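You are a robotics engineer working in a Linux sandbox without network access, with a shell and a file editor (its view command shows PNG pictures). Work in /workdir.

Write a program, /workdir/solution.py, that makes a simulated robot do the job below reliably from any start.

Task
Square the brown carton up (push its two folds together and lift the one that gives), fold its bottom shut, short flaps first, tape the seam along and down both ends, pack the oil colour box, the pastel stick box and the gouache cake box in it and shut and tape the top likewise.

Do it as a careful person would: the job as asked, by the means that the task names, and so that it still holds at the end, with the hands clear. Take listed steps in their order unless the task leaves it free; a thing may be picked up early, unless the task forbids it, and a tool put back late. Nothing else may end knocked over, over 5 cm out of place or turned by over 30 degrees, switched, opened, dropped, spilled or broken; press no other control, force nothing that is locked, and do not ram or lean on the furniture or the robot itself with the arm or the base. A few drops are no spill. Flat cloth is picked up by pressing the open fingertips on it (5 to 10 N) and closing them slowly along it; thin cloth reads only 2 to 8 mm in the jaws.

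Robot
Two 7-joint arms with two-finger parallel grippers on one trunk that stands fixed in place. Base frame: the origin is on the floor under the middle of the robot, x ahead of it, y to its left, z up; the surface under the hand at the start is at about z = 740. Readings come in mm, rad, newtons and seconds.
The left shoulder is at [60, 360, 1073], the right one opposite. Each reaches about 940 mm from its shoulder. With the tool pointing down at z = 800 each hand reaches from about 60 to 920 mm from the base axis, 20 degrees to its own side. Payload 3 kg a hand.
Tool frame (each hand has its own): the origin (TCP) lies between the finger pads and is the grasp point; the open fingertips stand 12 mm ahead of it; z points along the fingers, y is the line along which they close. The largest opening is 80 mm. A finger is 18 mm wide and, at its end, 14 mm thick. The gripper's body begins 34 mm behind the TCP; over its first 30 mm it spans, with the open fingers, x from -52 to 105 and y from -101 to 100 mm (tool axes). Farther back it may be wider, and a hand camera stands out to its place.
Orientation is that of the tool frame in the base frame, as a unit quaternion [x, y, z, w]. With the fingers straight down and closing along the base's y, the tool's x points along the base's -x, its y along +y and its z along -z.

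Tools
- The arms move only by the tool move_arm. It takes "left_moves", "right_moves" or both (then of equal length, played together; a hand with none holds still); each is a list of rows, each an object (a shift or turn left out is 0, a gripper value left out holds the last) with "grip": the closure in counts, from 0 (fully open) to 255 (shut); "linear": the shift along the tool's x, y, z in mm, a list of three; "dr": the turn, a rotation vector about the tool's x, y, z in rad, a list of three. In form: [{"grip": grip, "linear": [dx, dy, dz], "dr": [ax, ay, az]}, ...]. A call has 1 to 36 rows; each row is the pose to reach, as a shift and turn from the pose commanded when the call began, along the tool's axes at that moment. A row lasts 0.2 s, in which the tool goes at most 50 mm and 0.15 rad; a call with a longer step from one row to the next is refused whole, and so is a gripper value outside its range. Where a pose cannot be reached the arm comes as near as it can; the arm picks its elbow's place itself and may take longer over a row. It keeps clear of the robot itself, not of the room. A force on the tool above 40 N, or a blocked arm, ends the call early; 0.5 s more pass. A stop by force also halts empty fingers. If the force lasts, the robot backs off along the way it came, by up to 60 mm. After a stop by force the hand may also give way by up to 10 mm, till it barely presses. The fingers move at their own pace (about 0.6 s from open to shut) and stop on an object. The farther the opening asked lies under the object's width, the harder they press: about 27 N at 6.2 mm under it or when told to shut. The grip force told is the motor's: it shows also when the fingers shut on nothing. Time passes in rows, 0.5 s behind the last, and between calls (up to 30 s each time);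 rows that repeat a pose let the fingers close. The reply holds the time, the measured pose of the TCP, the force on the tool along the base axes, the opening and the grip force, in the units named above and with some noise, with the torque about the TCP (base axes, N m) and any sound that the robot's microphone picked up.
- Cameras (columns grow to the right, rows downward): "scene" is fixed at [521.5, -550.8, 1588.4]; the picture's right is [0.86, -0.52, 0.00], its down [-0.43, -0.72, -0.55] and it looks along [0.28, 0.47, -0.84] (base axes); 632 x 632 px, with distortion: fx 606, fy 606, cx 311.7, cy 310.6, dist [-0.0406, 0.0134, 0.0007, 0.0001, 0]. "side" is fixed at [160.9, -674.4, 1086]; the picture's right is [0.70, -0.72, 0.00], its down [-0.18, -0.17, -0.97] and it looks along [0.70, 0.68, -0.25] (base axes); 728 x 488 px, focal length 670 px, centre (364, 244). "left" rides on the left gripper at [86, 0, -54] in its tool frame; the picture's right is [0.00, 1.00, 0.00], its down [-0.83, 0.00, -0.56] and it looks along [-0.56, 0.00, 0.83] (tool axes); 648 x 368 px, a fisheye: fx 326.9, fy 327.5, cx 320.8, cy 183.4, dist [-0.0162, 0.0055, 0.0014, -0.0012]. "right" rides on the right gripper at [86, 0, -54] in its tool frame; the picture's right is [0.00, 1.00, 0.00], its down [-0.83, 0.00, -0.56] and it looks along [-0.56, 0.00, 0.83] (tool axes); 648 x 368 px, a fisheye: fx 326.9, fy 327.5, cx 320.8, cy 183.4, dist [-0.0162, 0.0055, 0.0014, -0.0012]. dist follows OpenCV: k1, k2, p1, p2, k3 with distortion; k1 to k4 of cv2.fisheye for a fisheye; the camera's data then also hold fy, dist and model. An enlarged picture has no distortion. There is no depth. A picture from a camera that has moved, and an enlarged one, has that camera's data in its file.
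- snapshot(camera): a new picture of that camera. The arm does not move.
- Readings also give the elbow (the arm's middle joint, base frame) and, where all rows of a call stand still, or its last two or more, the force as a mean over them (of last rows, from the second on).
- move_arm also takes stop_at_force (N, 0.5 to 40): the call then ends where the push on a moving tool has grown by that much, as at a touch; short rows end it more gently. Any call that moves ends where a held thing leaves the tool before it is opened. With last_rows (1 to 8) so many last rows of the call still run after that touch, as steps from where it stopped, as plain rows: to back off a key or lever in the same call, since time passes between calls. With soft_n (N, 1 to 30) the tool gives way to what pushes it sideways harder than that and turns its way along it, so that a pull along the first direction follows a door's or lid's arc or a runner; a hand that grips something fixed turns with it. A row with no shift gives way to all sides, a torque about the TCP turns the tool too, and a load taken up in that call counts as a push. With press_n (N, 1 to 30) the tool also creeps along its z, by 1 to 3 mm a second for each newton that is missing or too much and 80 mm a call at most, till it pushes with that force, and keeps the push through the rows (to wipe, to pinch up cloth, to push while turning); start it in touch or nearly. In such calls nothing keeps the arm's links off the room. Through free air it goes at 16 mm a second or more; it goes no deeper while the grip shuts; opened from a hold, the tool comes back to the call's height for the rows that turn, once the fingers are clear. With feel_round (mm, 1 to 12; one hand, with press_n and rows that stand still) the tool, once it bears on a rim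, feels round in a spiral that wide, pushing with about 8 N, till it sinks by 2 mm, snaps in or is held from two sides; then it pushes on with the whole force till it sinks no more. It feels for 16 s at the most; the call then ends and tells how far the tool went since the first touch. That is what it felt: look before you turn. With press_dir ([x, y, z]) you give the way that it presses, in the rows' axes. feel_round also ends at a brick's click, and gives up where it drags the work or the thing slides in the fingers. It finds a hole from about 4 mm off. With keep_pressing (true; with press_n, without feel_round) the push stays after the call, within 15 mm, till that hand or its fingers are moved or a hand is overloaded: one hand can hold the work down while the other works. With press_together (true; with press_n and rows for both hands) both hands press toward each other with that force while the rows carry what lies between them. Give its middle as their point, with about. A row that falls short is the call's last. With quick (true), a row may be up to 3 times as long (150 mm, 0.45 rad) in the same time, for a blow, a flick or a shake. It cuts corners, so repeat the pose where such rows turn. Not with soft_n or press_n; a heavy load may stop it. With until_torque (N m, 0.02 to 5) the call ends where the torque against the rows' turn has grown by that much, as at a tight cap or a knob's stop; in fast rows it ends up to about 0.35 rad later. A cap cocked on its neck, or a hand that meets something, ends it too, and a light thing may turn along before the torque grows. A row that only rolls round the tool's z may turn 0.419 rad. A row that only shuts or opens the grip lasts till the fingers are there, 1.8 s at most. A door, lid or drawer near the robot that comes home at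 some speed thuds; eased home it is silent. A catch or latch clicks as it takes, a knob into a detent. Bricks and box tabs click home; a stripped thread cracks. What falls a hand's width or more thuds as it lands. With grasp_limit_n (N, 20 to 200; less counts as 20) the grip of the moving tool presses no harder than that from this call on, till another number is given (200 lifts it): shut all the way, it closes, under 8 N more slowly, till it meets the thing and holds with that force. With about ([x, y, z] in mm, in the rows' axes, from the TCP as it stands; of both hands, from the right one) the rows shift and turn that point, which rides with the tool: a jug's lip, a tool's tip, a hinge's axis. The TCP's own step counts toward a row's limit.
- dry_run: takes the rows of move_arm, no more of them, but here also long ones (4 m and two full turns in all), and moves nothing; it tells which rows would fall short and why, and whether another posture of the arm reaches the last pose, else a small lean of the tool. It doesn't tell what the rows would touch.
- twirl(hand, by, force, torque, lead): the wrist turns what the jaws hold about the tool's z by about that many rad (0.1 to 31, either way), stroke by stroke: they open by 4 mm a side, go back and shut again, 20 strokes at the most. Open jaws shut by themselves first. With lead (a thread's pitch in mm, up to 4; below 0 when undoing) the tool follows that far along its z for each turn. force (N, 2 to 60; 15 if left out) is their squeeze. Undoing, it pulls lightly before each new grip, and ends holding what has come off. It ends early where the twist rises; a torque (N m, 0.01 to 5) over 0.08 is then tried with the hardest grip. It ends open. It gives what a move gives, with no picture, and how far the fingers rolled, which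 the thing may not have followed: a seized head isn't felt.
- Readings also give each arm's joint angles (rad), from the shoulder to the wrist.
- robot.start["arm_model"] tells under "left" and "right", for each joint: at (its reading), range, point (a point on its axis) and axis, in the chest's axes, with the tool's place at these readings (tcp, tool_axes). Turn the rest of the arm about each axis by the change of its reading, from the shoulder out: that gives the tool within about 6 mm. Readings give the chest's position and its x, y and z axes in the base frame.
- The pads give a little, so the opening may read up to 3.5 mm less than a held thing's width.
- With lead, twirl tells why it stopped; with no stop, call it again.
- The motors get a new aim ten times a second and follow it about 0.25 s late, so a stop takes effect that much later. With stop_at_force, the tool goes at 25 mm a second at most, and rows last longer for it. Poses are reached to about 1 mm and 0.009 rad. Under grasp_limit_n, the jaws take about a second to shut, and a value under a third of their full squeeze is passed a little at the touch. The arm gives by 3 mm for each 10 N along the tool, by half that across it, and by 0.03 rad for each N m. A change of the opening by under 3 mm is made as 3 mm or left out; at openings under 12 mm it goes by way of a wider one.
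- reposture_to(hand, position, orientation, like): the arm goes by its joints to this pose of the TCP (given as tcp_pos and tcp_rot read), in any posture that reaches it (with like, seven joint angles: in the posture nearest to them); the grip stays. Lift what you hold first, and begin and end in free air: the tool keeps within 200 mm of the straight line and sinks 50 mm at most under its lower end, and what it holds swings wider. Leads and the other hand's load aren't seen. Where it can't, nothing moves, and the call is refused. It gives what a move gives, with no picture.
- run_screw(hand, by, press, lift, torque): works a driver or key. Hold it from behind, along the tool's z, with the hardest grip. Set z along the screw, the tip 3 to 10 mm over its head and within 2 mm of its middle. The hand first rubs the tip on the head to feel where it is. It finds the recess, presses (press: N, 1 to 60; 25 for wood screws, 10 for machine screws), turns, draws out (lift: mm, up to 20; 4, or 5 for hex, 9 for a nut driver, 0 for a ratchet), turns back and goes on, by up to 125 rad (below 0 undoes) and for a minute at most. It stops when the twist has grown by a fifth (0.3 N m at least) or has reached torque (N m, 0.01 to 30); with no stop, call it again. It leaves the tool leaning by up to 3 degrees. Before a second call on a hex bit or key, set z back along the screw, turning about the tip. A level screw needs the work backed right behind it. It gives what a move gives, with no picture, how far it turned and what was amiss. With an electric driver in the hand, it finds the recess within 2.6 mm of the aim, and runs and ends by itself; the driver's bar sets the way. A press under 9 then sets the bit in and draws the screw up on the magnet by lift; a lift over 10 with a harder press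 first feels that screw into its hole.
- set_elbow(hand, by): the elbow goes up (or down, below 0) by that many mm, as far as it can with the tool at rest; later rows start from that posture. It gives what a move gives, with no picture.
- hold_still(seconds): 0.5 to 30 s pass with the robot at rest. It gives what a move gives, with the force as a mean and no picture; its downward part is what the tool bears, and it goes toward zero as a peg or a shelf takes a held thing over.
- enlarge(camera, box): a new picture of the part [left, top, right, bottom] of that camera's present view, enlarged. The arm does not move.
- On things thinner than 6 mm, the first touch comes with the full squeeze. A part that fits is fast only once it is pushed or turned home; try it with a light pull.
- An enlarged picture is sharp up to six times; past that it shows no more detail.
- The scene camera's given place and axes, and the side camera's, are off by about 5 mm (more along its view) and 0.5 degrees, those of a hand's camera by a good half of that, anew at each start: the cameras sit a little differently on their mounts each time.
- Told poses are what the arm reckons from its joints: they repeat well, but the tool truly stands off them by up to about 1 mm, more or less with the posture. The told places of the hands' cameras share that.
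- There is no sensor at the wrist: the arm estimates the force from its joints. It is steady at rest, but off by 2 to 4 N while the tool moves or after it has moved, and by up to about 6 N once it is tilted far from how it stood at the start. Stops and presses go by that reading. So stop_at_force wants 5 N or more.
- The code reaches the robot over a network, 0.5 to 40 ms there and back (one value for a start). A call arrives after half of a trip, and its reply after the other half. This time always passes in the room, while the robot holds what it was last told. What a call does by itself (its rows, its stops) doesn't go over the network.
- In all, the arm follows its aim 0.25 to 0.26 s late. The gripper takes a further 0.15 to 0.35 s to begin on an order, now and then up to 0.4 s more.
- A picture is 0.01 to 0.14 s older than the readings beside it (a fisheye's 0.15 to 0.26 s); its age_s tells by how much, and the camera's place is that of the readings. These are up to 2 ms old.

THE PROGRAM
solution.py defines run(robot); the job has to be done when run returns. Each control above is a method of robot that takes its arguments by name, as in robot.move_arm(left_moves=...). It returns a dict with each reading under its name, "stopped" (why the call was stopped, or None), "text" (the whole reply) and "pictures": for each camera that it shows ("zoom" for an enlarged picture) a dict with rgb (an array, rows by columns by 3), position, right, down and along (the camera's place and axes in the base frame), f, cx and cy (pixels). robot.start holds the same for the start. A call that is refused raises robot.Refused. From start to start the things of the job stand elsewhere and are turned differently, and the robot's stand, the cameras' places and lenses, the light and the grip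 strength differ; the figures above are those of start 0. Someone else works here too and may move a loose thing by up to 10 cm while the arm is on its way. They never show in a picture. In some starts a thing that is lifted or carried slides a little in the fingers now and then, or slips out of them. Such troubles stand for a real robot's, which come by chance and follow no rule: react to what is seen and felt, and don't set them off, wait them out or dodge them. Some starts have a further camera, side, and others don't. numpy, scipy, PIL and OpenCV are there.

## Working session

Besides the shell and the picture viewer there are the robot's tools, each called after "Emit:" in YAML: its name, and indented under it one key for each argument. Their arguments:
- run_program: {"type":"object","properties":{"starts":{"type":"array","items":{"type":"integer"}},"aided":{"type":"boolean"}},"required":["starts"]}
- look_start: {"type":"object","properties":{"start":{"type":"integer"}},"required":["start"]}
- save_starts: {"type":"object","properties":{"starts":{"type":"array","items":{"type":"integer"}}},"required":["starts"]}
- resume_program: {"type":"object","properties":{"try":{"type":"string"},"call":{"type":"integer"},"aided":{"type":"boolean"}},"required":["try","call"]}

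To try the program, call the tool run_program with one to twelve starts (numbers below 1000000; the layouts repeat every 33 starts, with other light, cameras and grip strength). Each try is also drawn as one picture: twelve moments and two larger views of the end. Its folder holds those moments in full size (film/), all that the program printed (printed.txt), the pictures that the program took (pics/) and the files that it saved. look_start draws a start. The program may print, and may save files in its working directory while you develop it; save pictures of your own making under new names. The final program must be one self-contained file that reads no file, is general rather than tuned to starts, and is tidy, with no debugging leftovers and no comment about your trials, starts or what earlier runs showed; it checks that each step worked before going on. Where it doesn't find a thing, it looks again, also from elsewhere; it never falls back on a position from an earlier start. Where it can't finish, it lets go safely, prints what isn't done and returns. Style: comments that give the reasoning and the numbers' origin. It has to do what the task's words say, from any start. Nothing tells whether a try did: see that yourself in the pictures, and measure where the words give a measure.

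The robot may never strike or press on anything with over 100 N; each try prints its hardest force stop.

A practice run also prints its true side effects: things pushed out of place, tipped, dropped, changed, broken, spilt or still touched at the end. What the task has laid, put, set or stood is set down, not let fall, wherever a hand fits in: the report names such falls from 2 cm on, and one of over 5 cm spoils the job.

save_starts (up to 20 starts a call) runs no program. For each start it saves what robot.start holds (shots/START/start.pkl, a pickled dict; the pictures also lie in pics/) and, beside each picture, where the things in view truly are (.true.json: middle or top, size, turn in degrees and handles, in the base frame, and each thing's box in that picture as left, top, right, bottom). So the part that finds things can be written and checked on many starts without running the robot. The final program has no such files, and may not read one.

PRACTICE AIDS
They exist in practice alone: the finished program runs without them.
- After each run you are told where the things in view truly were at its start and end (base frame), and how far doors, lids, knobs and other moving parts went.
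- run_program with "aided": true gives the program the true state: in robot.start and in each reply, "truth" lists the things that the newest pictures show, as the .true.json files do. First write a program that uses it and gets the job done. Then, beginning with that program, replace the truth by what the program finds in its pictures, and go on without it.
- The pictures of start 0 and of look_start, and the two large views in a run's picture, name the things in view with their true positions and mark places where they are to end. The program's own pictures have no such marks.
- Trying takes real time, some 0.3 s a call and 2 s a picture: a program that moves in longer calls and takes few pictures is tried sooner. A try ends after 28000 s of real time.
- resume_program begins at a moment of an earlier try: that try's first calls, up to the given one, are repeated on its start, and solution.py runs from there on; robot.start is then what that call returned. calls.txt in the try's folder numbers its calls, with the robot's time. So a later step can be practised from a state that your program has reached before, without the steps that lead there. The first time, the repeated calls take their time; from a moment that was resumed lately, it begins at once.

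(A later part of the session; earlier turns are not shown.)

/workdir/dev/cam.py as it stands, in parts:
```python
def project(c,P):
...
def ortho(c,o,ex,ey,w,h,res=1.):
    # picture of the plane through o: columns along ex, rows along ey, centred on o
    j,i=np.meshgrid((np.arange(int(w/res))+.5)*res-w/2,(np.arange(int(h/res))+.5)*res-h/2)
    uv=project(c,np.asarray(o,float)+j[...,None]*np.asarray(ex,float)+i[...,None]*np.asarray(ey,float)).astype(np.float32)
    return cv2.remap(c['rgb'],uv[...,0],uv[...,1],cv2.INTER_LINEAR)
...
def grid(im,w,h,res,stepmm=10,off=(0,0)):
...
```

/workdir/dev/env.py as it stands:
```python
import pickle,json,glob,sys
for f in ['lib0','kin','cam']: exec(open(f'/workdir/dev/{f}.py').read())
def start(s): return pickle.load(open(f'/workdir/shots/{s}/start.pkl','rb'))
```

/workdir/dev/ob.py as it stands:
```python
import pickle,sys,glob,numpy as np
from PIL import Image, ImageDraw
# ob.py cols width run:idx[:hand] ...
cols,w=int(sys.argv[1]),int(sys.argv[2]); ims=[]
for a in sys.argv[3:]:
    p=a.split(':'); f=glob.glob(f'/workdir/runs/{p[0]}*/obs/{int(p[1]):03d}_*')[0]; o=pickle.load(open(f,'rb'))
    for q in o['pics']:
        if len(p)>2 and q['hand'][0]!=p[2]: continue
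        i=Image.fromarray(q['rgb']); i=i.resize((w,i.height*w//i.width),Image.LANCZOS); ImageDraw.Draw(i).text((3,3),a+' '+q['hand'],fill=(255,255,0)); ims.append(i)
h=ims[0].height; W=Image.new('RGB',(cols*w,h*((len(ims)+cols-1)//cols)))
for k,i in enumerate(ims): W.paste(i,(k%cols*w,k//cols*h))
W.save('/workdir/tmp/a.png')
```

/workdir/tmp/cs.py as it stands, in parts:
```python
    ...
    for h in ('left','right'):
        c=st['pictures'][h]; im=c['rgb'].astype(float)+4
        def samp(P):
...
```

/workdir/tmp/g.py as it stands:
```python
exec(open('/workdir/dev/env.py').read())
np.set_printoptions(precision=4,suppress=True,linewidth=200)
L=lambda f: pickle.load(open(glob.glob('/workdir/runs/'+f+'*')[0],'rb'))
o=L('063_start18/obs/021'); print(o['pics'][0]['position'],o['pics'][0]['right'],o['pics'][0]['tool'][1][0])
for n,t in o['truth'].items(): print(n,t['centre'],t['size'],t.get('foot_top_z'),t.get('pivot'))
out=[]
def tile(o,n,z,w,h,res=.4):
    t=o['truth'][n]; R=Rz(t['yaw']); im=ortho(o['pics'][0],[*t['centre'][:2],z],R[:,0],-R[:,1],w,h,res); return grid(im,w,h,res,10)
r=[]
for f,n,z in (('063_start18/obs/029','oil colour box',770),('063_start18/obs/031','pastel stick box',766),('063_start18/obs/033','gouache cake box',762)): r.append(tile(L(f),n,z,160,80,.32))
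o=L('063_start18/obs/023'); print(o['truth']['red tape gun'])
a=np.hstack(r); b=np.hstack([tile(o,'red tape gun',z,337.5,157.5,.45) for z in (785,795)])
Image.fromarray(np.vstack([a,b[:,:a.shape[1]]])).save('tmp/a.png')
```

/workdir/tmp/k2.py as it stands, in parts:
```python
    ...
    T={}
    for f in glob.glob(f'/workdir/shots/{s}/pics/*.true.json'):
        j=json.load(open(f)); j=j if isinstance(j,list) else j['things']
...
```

```bash
cd /workdir; sed -n 270,352p src/c_steps.py; cat dev/cam.py
```

```text
        level = rot('y', -90) @ pointing_down(90)           # pointing away from the robot, closing up and down
        depth = 26.0
        grasp = vec(-WALL / 2 - FLAP + depth, -WIDTH * cos, WIDTH * sin + 5)
        arms.travel('right', sleeve.at(-110, -120, 260), 90, opening=50)
        arms.go('right', sleeve.pose(grasp + vec(-65, -100, 70), rot('y', -45) @ pointing_down(90)),
                sleeve.pose(grasp + vec(-60, 0, 0), level))
        arms.go('right', sleeve.pose(grasp, level), step=20)
        arms.grip('right', 0, limit=20)
        if not 1.5 < arms.opening('right') < 6:
            raise Trouble('the flap was missed')
        arms.holding['right'] = True
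        # It is still 17 out of square. The first short flap will square it, which turns it by that and shifts it.
        place = Place(self.spot.at(-6, -20), self.spot.yaw + 15)
        foot = place.at(-21, -SIDE + 3, RIM_INVERTED + FLAP - depth)
        arms.go('right', sleeve.pose(grasp + 80 * UP, level), step=30)
        arms.go('right', (vec(foot[0] - 30, 30, 1020), rot('y', -45) @ pointing_down(90)),
                (vec(foot[0] + 15, -20, 1015), pointing_down(90)), (foot + 35 * UP, pointing_down(place.yaw)), step=35, turn=6)
        arms.go('right', (foot - 8 * UP, None), step=5, until_force=7)
        arms.holding['right'] = False
        arms.grip('right', 34)
        arms.shift('right', 80 * UP)
        return Standing(place.at(0, 0, RIM_INVERTED), place.yaw, -17.0)

    # ------------------------------------------------------------ shutting an end

    def look(self, flaps=None, hands=HANDS):
        """Measures the standing carton anew; flaps are the angles that they should have by now."""
        if flaps is not None:
            self.carton.flaps = vec(*flaps)
        self.carton = self.eyes.standing(self.carton, hands)
        return self.carton

    def make_way(self, for_hand):
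        other = 'right' if for_hand == 'left' else 'left'
        self.arms.go(other, (self.carton.at(-50, OUTWARD[other] * 260, 200), None))

    def crease_short_flap(self, hand):
        """Bends the near (left hand) or far (right hand) short flap in to 120, so that it stays at about 60.

        The empty carton slides under half a newton, so the fingertips bear down on the flap's edge as they lead it.
        The hand works 33 off the middle, where a long flap passes between its body and its camera.
        """
        arms, carton, side = self.arms, self.carton, OUTWARD[hand]
        index = 0 if hand == 'left' else 1
        across = rot('z', carton.skew)
        hinge = vec(-side * END, 0, -SHORT_DROP) + across @ vec(0, side * 33, 0)
        rotation = pointing_down(-90 * side)

        def on_edge(angle, above=0.0):
            cos, sin = cos_sin(angle)
            press = np.interp(angle, (20, 45), (3, 0))
            point = across @ vec(side * (FLAP * sin - CARD / 2 * cos - 4), 0, FLAP * cos + CARD / 2 * sin)
            return carton.pose(hinge + point + (TIP - press + above) * UP, rotation)

        begin = carton.flaps[index]
        if begin < 30:
            self.make_way(hand)
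            arms.travel(hand, on_edge(begin, 35)[0], carton.yaw - 90 * side, opening=2)
            arms.trim(hand)
            arms.go(hand, on_edge(begin, 8), step=20)
            arms.go(hand, *(on_edge(a) for a in np.linspace(begin, 90, 13)), step=8)
            arms.go(hand, *(on_edge(a, 4) for a in (75, 60, 45)), on_edge(45, 80), step=20)
            flaps = carton.flaps.copy()
            flaps[index] = 45
            carton.origin = carton.at(0, -1.5 * carton.skew)
            carton.yaw, carton.skew = carton.yaw + carton.skew, 0.2 * carton.skew
            carton = self.look(flaps)
        # A second stroke, on its face, bends it further. Deeper, the camera's stalk would meet the long flap.
        def on_face(angle, above=0.0):
            cos, sin = cos_sin(min(angle, 90))
            inward = 54 * sin - CARD / 2 * cos - 14        # the shut fingers are 28 thick; their inner edge leads
            below = 27 * cos_sin(max(angle - 90, 0))[1]    # and past 90 their outer one, 27 from the hinge
            return carton.pose(vec(-side * (END - inward), side * 33, -SHORT_DROP)
                               + (54 * cos + CARD / 2 * sin - below + TIP + above) * UP, rotation)

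        begin = carton.flaps[index]
        self.make_way(hand)
        arms.travel(hand, on_face(begin, 60)[0], carton.yaw - 90 * side, opening=2)
        arms.trim(hand)
        arms.go(hand, on_face(begin, 10))
        arms.go(hand, *(on_face(a) for a in (*np.linspace(begin, 90, 5), 128)), step=8)
        arms.go(hand, on_face(90), on_face(70, 3), on_face(55, 10), on_face(55, 90), step=25)
        flaps = carton.flaps.copy()
def project(c,P):
    P=np.asarray(P,float); d=P-np.asarray(c['position'])
    x=d@np.asarray(c['right']); y=d@np.asarray(c['down']); z=d@np.asarray(c['along'])
    fy=c.get('fy',c['f']); k=c.get('dist')
    if c.get('model')=='fisheye':
        r=np.hypot(x,y)+1e-9; th=np.arctan2(r,z); t2=th*th
        g=th*(1+t2*(k[0]+t2*(k[1]+t2*(k[2]+t2*k[3]))))/r
        u,v=x*g,y*g
    else:
        z=np.maximum(z,1e-3); u,v=x/z,y/z
        if k is not None:
            r2=np.minimum(u*u+v*v,2); g=1+r2*(k[0]+r2*(k[1]+r2*k[4]))
            u,v=u*g+2*k[2]*u*v+k[3]*(r2+2*u*u), v*g+k[2]*(r2+2*v*v)+2*k[3]*u*v
    return np.stack([c['f']*u+c['cx'],fy*v+c['cy']],-1)
def ortho(c,o,ex,ey,w,h,res=1.):
    # picture of the plane through o: columns along ex, rows along ey, centred on o
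    j,i=np.meshgrid((np.arange(int(w/res))+.5)*res-w/2,(np.arange(int(h/res))+.5)*res-h/2)
    uv=project(c,np.asarray(o,float)+j[...,None]*np.asarray(ex,float)+i[...,None]*np.asarray(ey,float)).astype(np.float32)
    return cv2.remap(c['rgb'],uv[...,0],uv[...,1],cv2.INTER_LINEAR)
def loadpic(f):
    import json
    c=json.load(open(f+'.json')); c['rgb']=np.array(Image.open(f+'.png').convert('RGB')); return c
def grid(im,w,h,res,stepmm=10,off=(0,0)):
    im=im.copy()
    for x in np.arange(np.ceil((off[0]-w/2)/stepmm)*stepmm,off[0]+w/2,stepmm):
        X=int(round((x-off[0]+w/2)/res-.5)); cv2.line(im,(X,0),(X,im.shape[0]),(0,255,255) if x%50==0 else (90,140,140),1)
        if x%50==0 or stepmm<10 and x%10==0: cv2.putText(im,str(int(x)),(X+2,12),0,0.4,(255,255,0))
    for y in np.arange(np.ceil((off[1]-h/2)/stepmm)*stepmm,off[1]+h/2,stepmm):
        Y=int(round((y-off[1]+h/2)/res-.5)); cv2.line(im,(0,Y),(im.shape[1],Y),(0,255,255) if y%50==0 else (90,140,140),1)
        if y%50==0 or stepmm<10 and y%10==0: cv2.putText(im,str(int(y)),(2,Y-2),0,0.4,(255,255,0))
    return im
def campose(pos, along, right):
    a=unit(along); r=unit(np.asarray(right,float)-a*np.dot(right,a)); d=np.cross(a,r)
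    Ct=np.column_stack([[0,1,0],unit([-0.827,0,-0.562]),unit([-0.562,0,0.827])])
    R=np.column_stack([r,d,a])@Ct.T
    return np.asarray(pos,float)-R@A(86,0,-54), R
```

```bash
cd /workdir; sed -i "s/print(n,t\['centre'\],t\['size'\]/print(n,t.get('centre'),t.get('size')/" tmp/g.py; python3 tmp/g.py
```

```text
[ 600.   156.1 1222.2] [ 0.9941 -0.1076 -0.002 ] [ 0.1059  0.9944 -0.0027]
brown carton [635.0, 6.0, 864.0] [220.0, 96.0, 4.0] [816.0, 912.0] None
oil colour box [534.0, 360.0, 755.0] [125.0, 52.0, 30.0] [740.0, 770.0] None
brown carton inside None [208.0, 138.0] None None
pastel stick box [535.0, 254.0, 753.0] [95.0, 50.0, 26.0] [740.0, 766.0] None
gouache cake box [654.0, 255.0, 751.0] [110.0, 44.0, 22.0] [740.0, 762.0] None
brown carton back bottom flap [611.0, -146.0, 950.0] None None [611.0, -146.0, 912.0]
brown carton front bottom flap [635.0, 6.0, 950.0] None None [635.0, 6.0, 912.0]
brown carton right bottom flap [544.0, -63.0, 928.0] None None [512.0, -58.0, 908.0]
brown carton left bottom flap [702.0, -77.0, 928.0] None None [734.0, -82.0, 908.0]
brown carton back wall [611.0, -146.0, 864.0] None None [502.0, -132.0, 864.0]
brown carton left wall [734.0, -82.0, 864.0] None None [721.0, -156.0, 864.0]
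brown carton back top flap [611.0, -145.0, 778.0] None None [611.0, -146.0, 816.0]
brown carton front top flap [634.0, 5.0, 778.0] None None [635.0, 6.0, 816.0]
brown carton right top flap [512.0, -58.0, 782.0] None None [512.0, -58.0, 820.0]
brown carton left top flap [734.0, -82.0, 782.0] None None [734.0, -82.0, 820.0]
{'name': 'red tape gun', 'centre': [654.0, -516.0, 769.0], 'size': [307.0, 125.0, 58.0], 'yaw': 10.0, 'tilt': 0, 'foot_top_z': [740.0, 798.0], 'handles': [[565.0, -549.0, 769.0]]}
```

View /workdir/tmp/a.png

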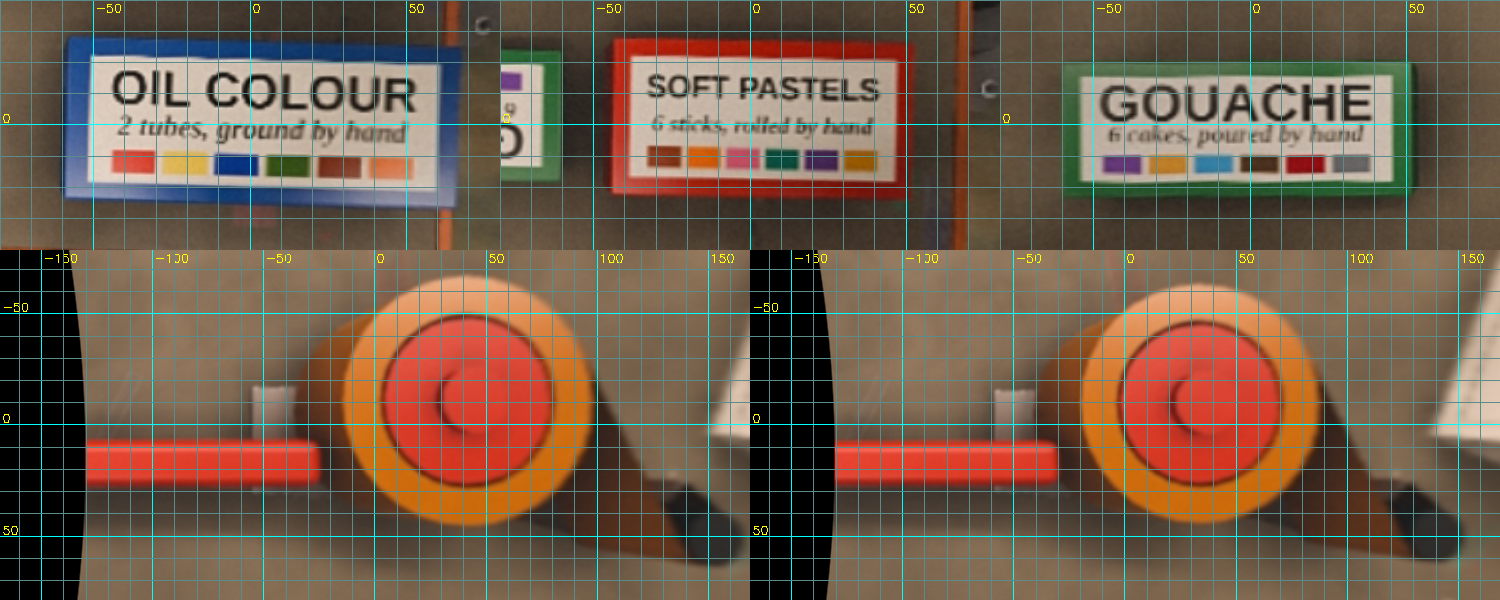

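```bash
cd /workdir; ls runs/063_start18/obs runs/063_start0/obs runs/063_start26/obs runs/063_start27/obs runs/055_start23/obs runs/051_start23/obs | tr '\n' ' '; python3 dev/ob.py 3 520 063_start0:1 063_start0:2 063_start0:3 063_start27:1 063_start27:2 063_start27:3; cp tmp/a.png tmp/b.png; python3 tmp/g.py >/dev/null
```

```text
runs/051_start23/obs: 001_lying.pkl 002_standing.pkl 003_standing.pkl 004_standing.pkl 005_standing.pkl 006_standing.pkl 007_standing.pkl 008_gun.pkl 009_standing.pkl  runs/055_start23/obs: 001_standing.pkl 002_standing.pkl 003_standing.pkl 004_box.pkl 005_standing.pkl 006_box.pkl 007_standing.pkl 008_box.pkl 009_standing.pkl 010_standing.pkl 011_standing.pkl 012_standing.pkl 013_standing.pkl 014_standing.pkl 015_standing.pkl 016_standing.pkl 017_gun.pkl 018_standing.pkl  runs/063_start0/obs: 001_survey.pkl 002_survey.pkl 003_survey.pkl 004_box.pkl 005_box.pkl 006_box.pkl 007_box.pkl 008_box.pkl 009_box.pkl 010_box.pkl 011_box.pkl 012_box.pkl 013_box.pkl 014_flat.pkl 015_flat.pkl 016_lying.pkl  runs/063_start18/obs: 001_survey.pkl 002_survey.pkl 003_survey.pkl 004_box.pkl 005_box.pkl 006_box.pkl 007_box.pkl 008_box.pkl 009_box.pkl 010_flat.pkl 011_flat.pkl 012_flat.pkl 013_flat.pkl 014_flat.pkl 015_lying.pkl 016_standing.pkl 017_standing.pkl 018_standing.pkl 019_standing.pkl 020_standing.pkl 021_standing.pkl 022_standing.pkl 023_gun.pkl 024_standing.pkl 025_tape.pkl 026_tape.pkl 027_standing.pkl 028_standing.pkl 029_box.pkl 030_standing.pkl 031_box.pkl 032_standing.pkl 033_box.pkl  runs/063_start26/obs: 001_survey.pkl 002_survey.pkl 003_survey.pkl  runs/063_start27/obs: 001_survey.pkl 002_survey.pkl 003_survey.pkl 004_box.pkl 005_box.pkl 006_box.pkl 007_box.pkl 008_box.pkl 009_box.pkl 010_box.pkl 011_box.pkl 012_flat.pkl 013_flat.pkl 
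```

View /workdir/tmp/b.png

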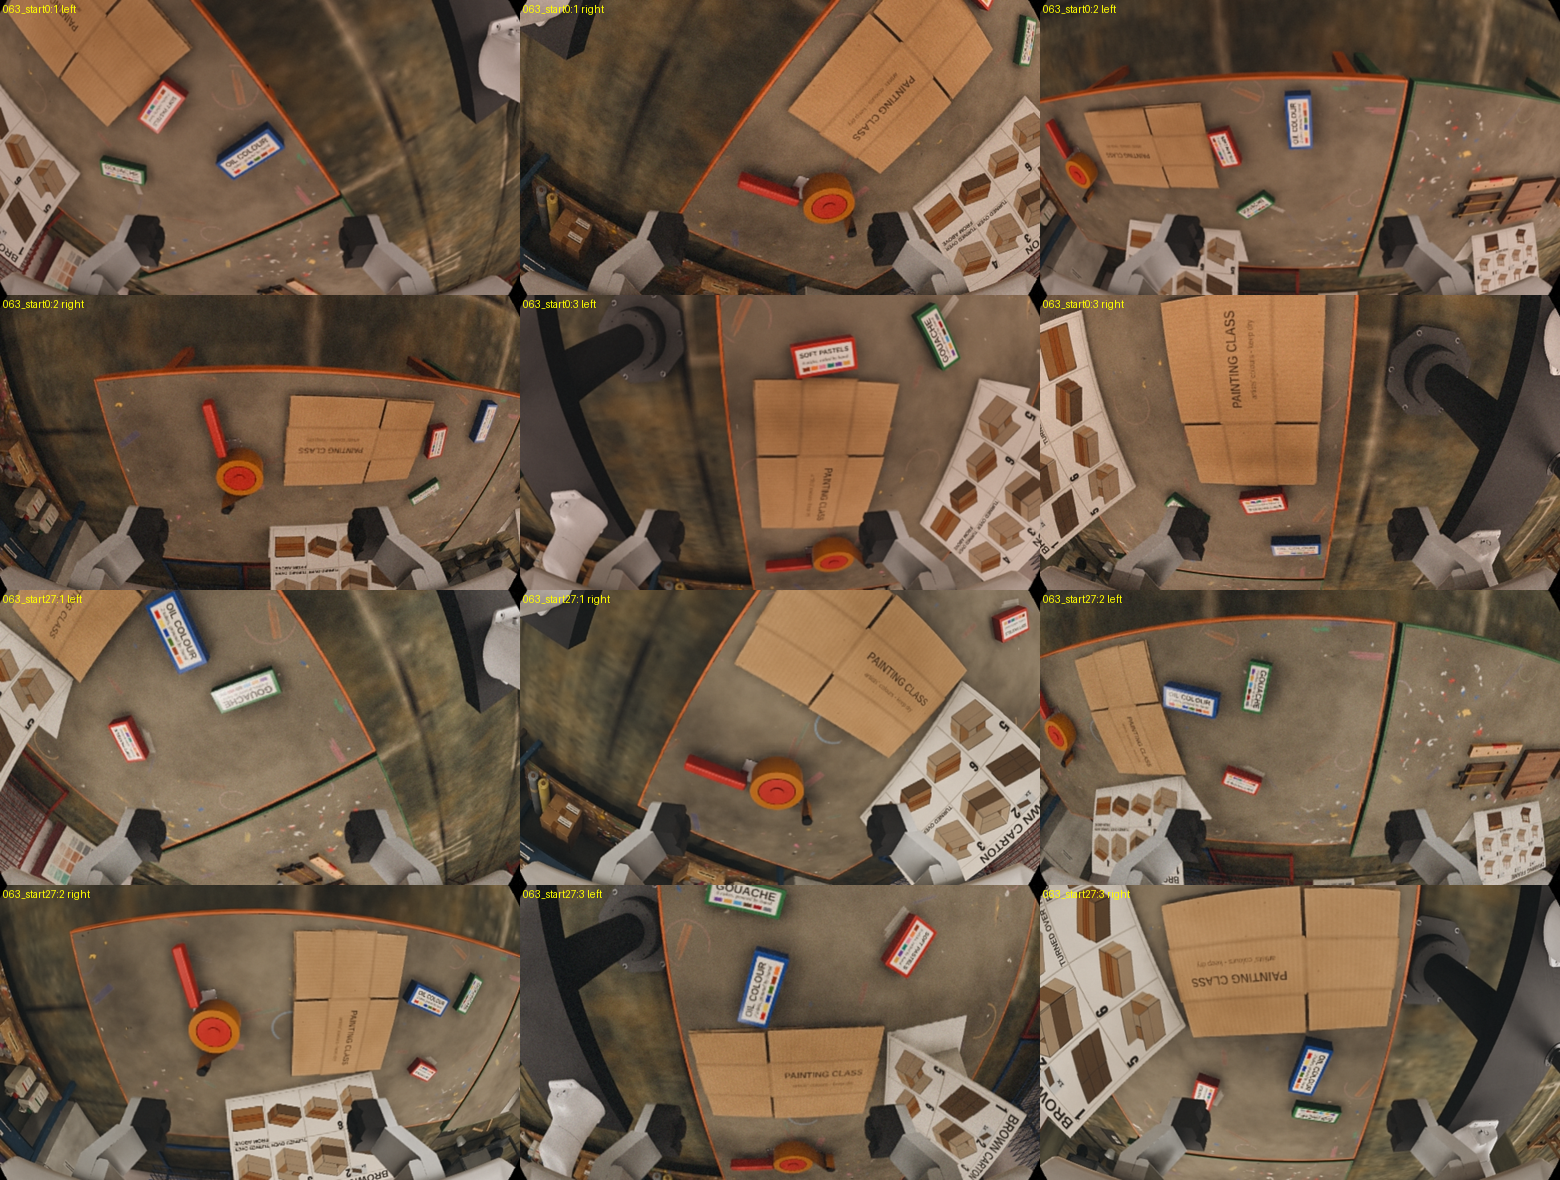

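```bash
cd /workdir; python3 dev/ob.py 4 480 063_start18:15 063_start18:16 063_start18:17 063_start18:18 063_start18:20 063_start18:21 063_start18:22 063_start18:24 063_start18:25 063_start18:27 063_start18:28 063_start18:32 063_start18:26
```

```text
(no output)
```

View /workdir/tmp/a.png

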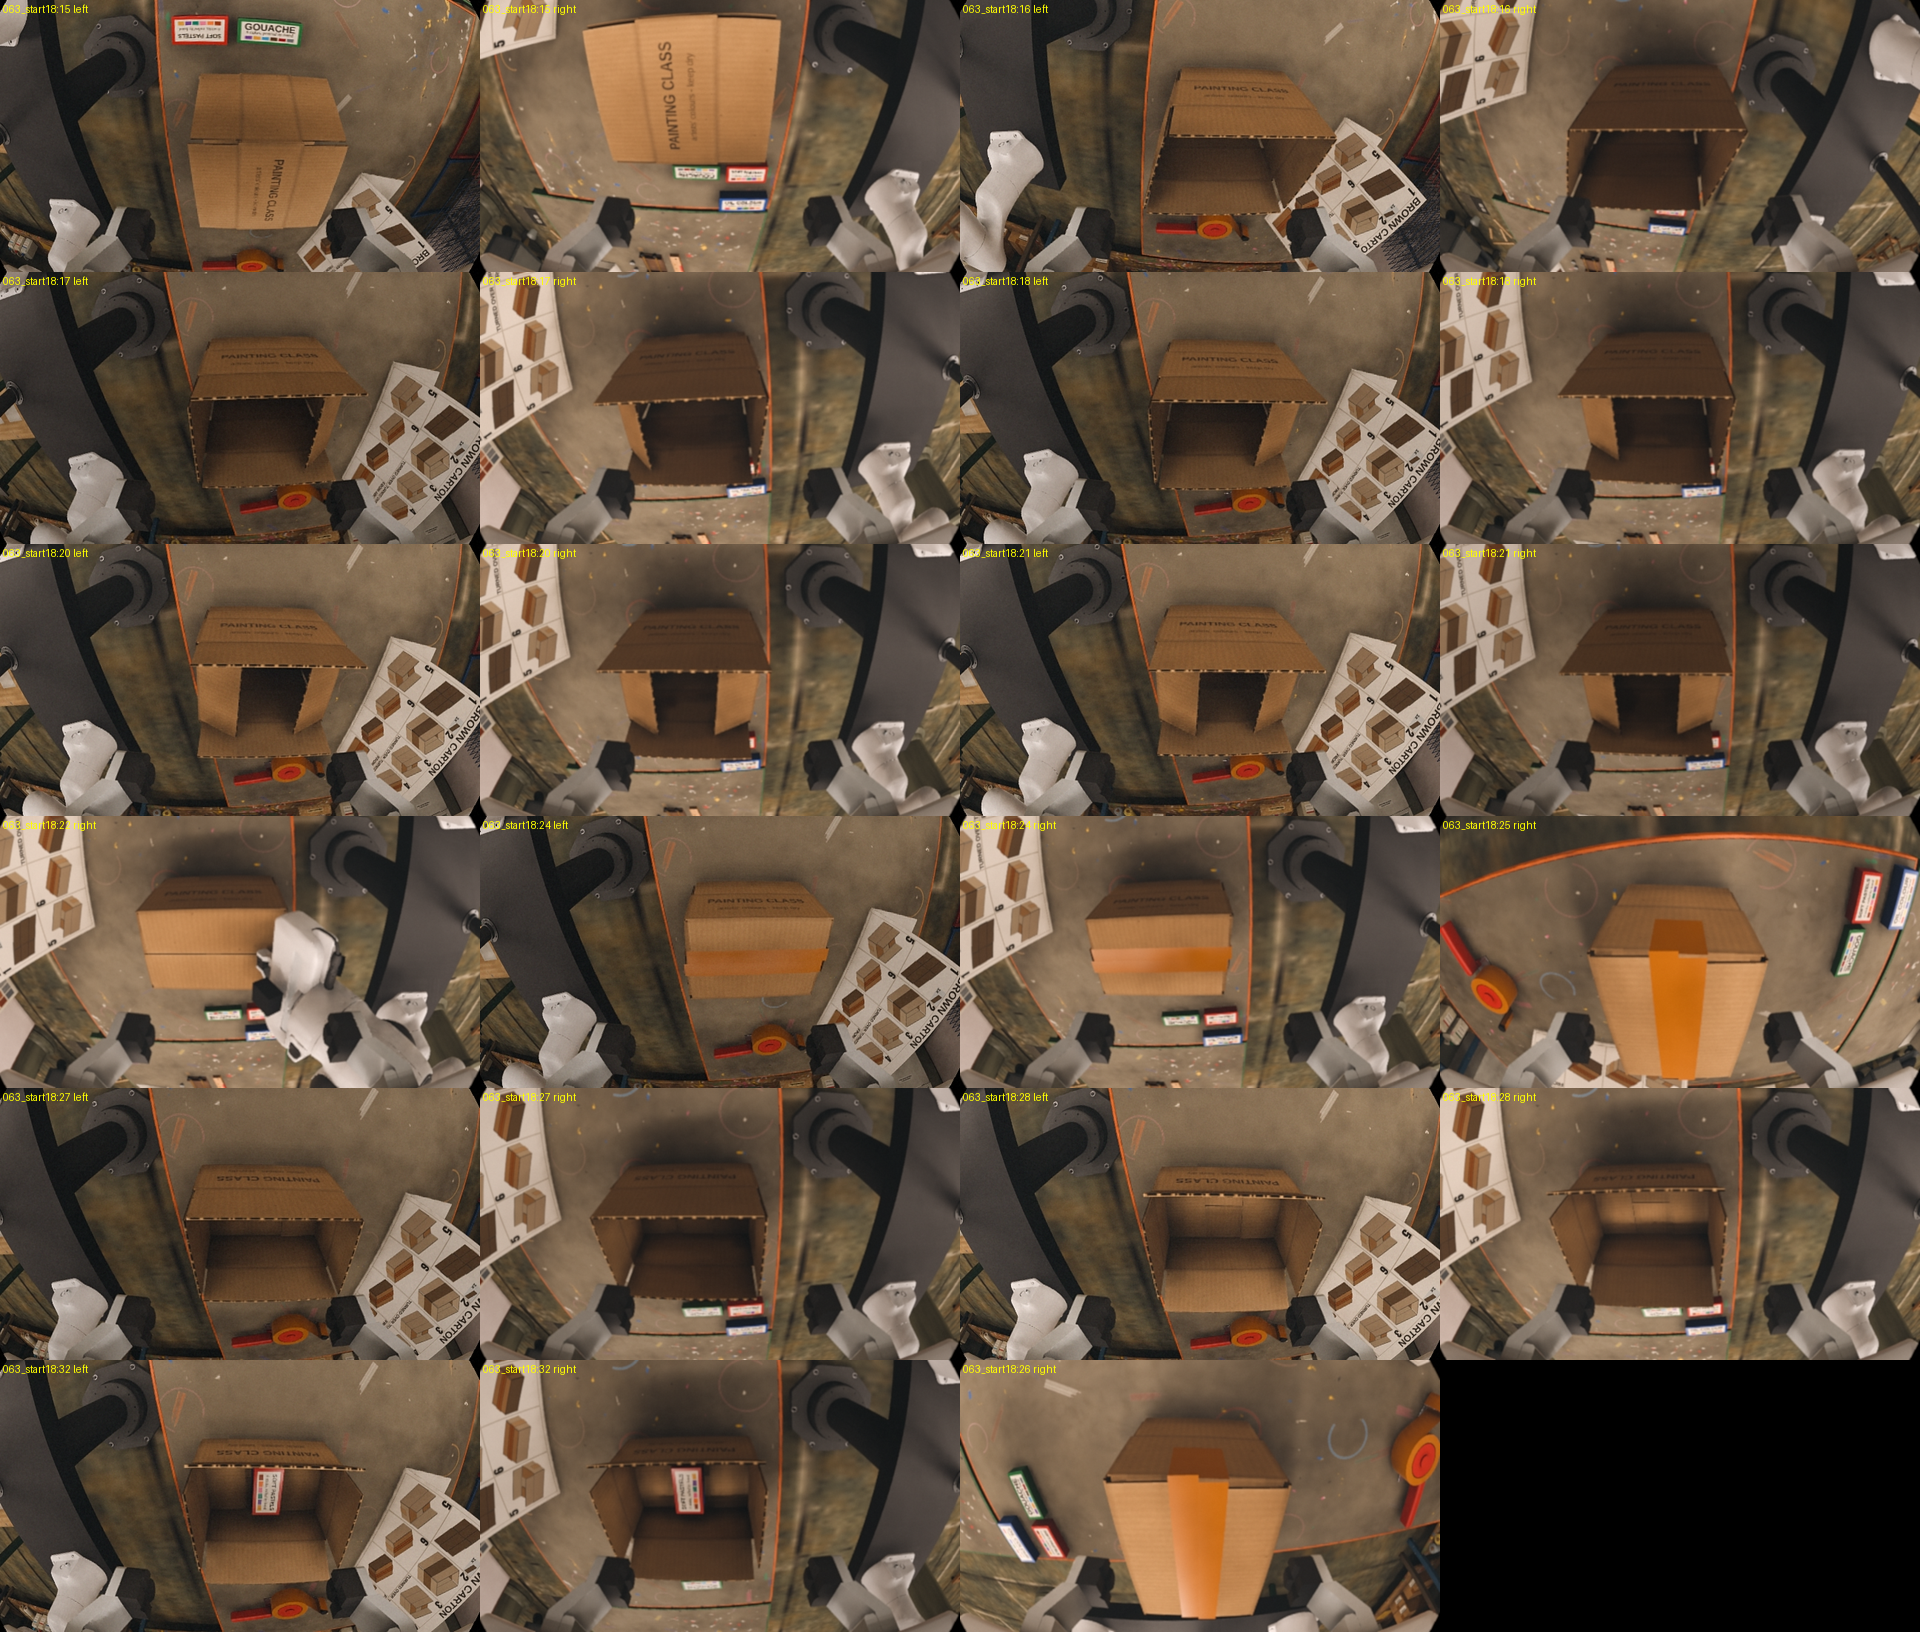

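```bash
cd /workdir; cat > tmp/cov.py <<'E'
exec(open('/workdir/dev/env.py').read())
import json
np.set_printoptions(precision=0,suppress=True,linewidth=200)
o=[pickle.load(open(f'runs/063_start0/obs/00{i}_survey.pkl','rb')) for i in (1,2,3)]
V=[p for q in o for p in q['pics']]
print({k:(v if k!='rgb' else v.shape) for k,v in V[0].items() if k!='tool'})
tiles=[]
for s in range(33):
    T={}
    for f in glob.glob(f'shots/{s}/pics/*.true.json'):
        j=json.load(open(f)); T.update({t['name']:t for t in (j if isinstance(j,list) else j['things'])})
    out=[]
    for n in ('oil colour box','pastel stick box','gouache cake box','red tape gun'):
        if n not in T: out.append('none'); continue
        c=np.array(T[n]['centre']); k=0
        for v in V:
            uv=project(v,c+np.array([[-40,-40,0],[40,40,0],[-40,40,0],[40,-40,0]]))
            k+=bool(((uv[:,0]>0)&(uv[:,0]<648)&(uv[:,1]>0)&(uv[:,1]<265)).all())
        out.append(f"{c[0]:.0f},{c[1]:.0f}:{k}")
    print(s,*out,sep='\t')
    st=start(s); p=st['pictures']['scene']
    im=ortho(p,[750,150,740],[0,-1,0],[-1,0,0],1300,700,4.); cv2.putText(im,str(s),(2,12),0,.5,(255,255,0))
    for y in (250,450): cv2.line(im,(int((800-y)/4),165),(int((800-y)/4),175),(0,255,255))
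    tiles.append(im)
while len(tiles)%5: tiles.append(0*tiles[0])
Image.fromarray(np.vstack([np.hstack(tiles[i:i+5]) for i in range(0,len(tiles),5)])).save('tmp/a.png')
E
python3 tmp/cov.py
```

```text
{'position': array([ 471.,    9., 1156.]), 'right': array([-1.,  1.,  0.]), 'down': array([0., 1., 1.]), 'along': array([ 0.,  0., -1.]), 'f': 326.9, 'cx': 320.8, 'cy': 183.4, 'fy': 327.5, 'dist': array([-0.,  0.,  0., -0.]), 'model': 'fisheye', 'age_s': 0.226, 'rgb': (368, 648, 3), 'hand': 'left'}
0	642,235:3	711,65:4	904,115:4	none
1	681,11:5	616,128:3	829,64:5	654,-566:1
2	614,274:3	545,151:3	718,131:3	none
3	543,157:3	639,182:3	828,144:3	654,-416:3
4	674,104:4	668,-43:5	866,40:6	704,-616:1
5	539,123:3	676,222:3	747,88:4	654,-466:3
6	607,-19:4	733,-44:5	719,120:3	754,-616:1
7	529,72:4	651,-5:5	826,-15:6	none
8	571,147:3	812,109:4	739,258:3	704,-416:3
9	620,182:3	747,116:3	897,79:4	none
10	585,10:5	694,9:5	782,136:3	none
11	583,145:3	693,139:3	802,117:4	704,-466:3
12	524,111:4	632,191:3	754,238:3	654,-466:3
13	585,78:4	746,119:3	807,5:6	none
14	726,108:4	736,-27:5	878,-162:6	none
15	531,9:4	669,82:4	752,0:5	none
16	600,-10:4	683,18:5	852,-90:6	none
17	649,97:4	771,123:3	867,87:5	704,-516:2
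18	773,143:3	550,135:3	696,22:5	654,-516:3
19	631,221:3	826,142:3	799,238:3	none
20	519,-57:4	618,-47:4	748,-6:5	none
21	562,24:4	816,39:6	776,147:3	none
22	590,132:3	707,161:3	832,183:3	none
23	626,223:3	867,157:3	730,188:3	none
24	628,60:4	605,-68:4	826,48:5	none
25	542,97:4	812,148:3	631,243:3	704,-466:3
26	640,28:5	794,-26:6	848,99:4	754,-566:2
27	614,-2:5	848,84:5	591,144:3	654,-516:3
28	568,102:4	690,30:5	835,37:6	none
29	763,184:3	596,31:5	740,-22:5	none
30	671,-39:5	742,87:4	861,-38:6	none
31	582,41:4	767,-44:6	787,96:4	704,-566:2
32	552,205:3	641,96:4	676,244:3	654,-466:3
```

View /workdir/tmp/a.png

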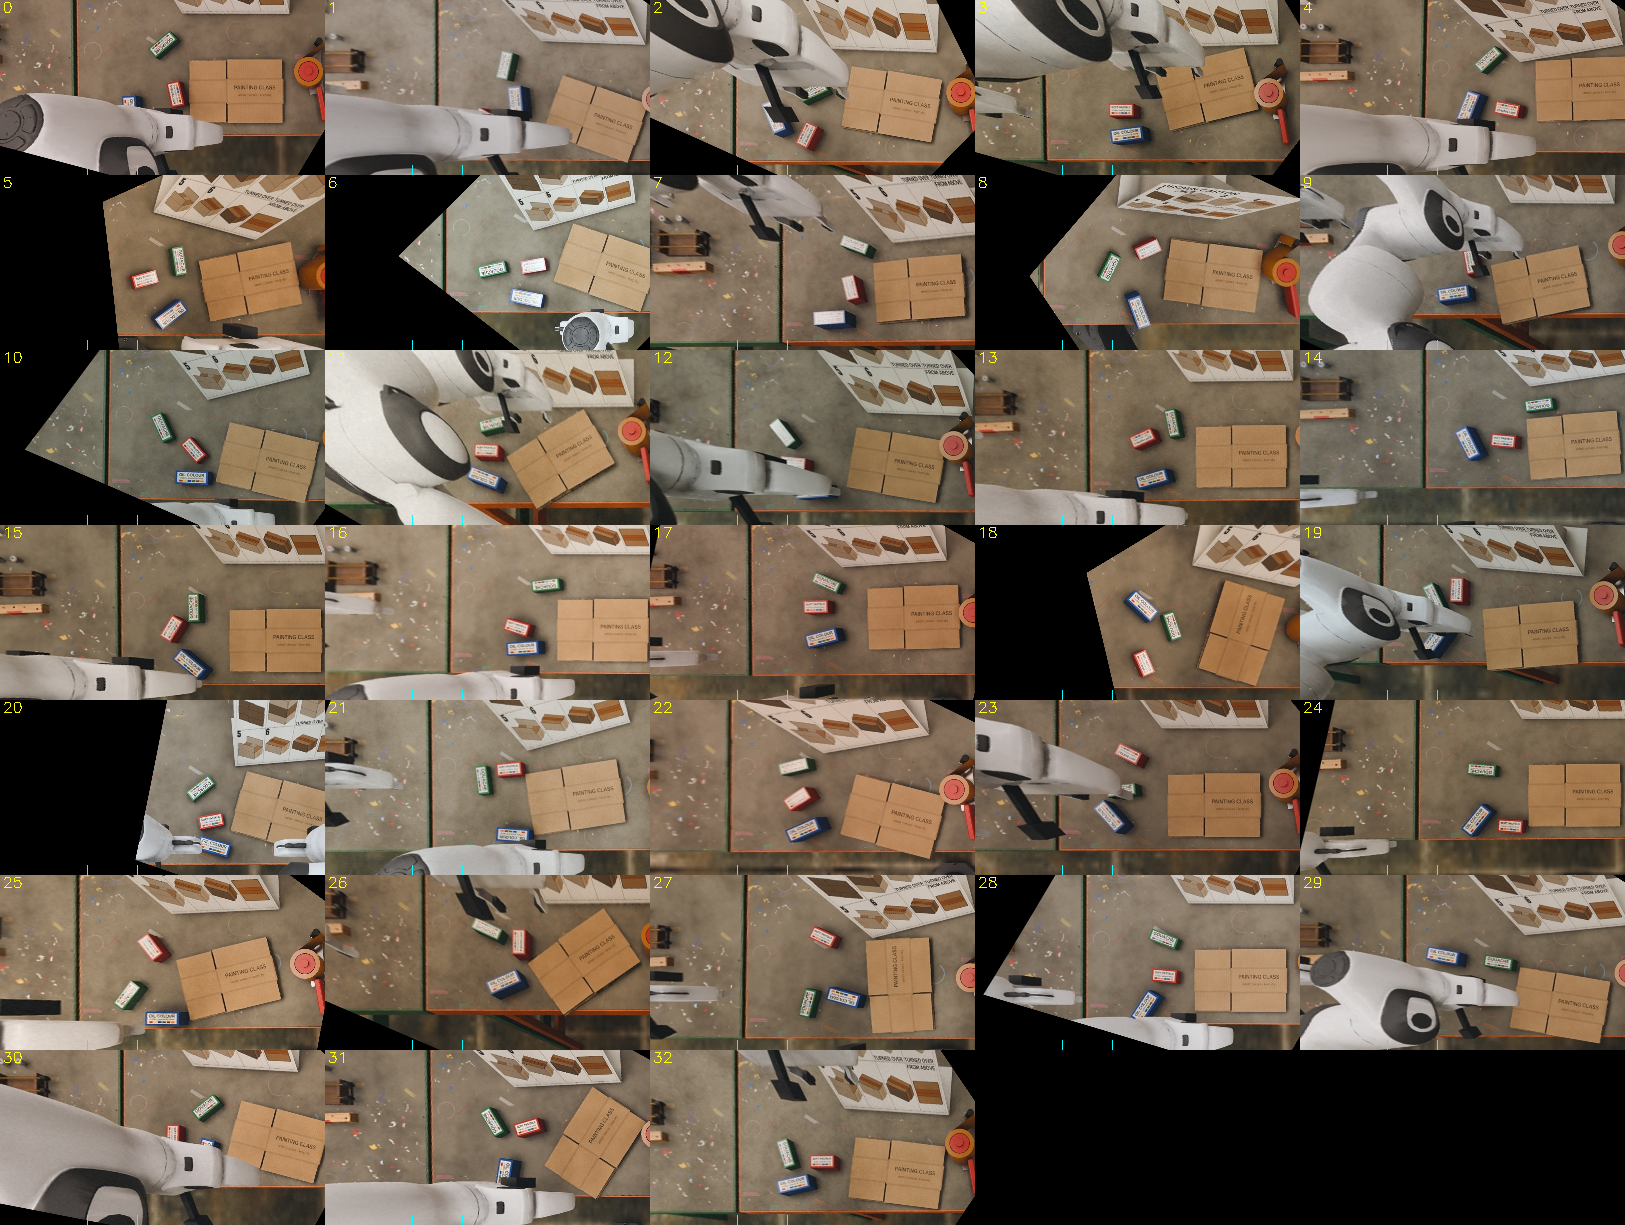

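```bash
cd /workdir; cat > tmp/g.py <<'E'
exec(open('/workdir/dev/env.py').read())
L=lambda f: pickle.load(open(glob.glob('/workdir/runs/'+f+'*')[0],'rb'))
o=L('063_start0/obs/003')
T={}
for i in (1,2,3): T.update(L(f'063_start0/obs/00{i}')['truth'])
for n,t in T.items():
    if 'carton' in n: print(n,t.get('centre'),t.get('pivot'),t.get('now'),t.get('yaw'))
o=L('063_start0/obs/015'); c=o['truth']['brown carton']; R=Rz(c['yaw']+90); O=np.array([*c['centre'][:2],749])+R@[0,-75,0]
a=grid(ortho(o['pics'][0],O,-R[:,1],-R[:,0],420,290,.5),420,290,.5,50)
o=L('063_start0/obs/003'); c=T['brown carton']; R=Rz(c['yaw']+90); O=np.array([*c['centre'][:2],749])+R@[0,-75,0]
b=[grid(ortho(p,O,-R[:,1],-R[:,0],420,290,.5),420,290,.5,50) for p in o['pics']+L('063_start0/obs/002')['pics'][1:]]
Image.fromarray(np.vstack([np.hstack([a,b[0]]),np.hstack(b[1:])])).save('tmp/a.png')
E
python3 tmp/g.py
```

```text
brown carton inside None None None -90.0
brown carton back bottom flap [639.0, -235.0, 751.0] [677.0, -235.0, 751.0] 0.0 None
brown carton right bottom flap [643.0, -270.0, 744.0] [681.0, -270.0, 744.0] -0.0 None
brown carton left bottom flap [643.0, -50.0, 748.0] [681.0, -50.0, 748.0] 0.0 None
brown carton back wall [725.0, -235.0, 751.0] [725.0, -345.0, 749.0] 178.0 None
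brown carton right wall [725.0, -270.0, 744.0] [725.0, -195.0, 743.0] 2.0 None
brown carton front bottom flap [639.0, -85.0, 742.0] [677.0, -85.0, 742.0] 0.0 None
brown carton left wall [725.0, -50.0, 748.0] [725.0, -125.0, 749.0] 2.0 None
brown carton [725.0, -85.0, 742.0] None None -90.0
brown carton back top flap [811.0, -235.0, 751.0] [773.0, -235.0, 751.0] 0.0 None
brown carton right top flap [807.0, -270.0, 744.0] [769.0, -270.0, 744.0] -0.0 None
brown carton left top flap [807.0, -50.0, 748.0] [769.0, -50.0, 748.0] 0.0 None
```

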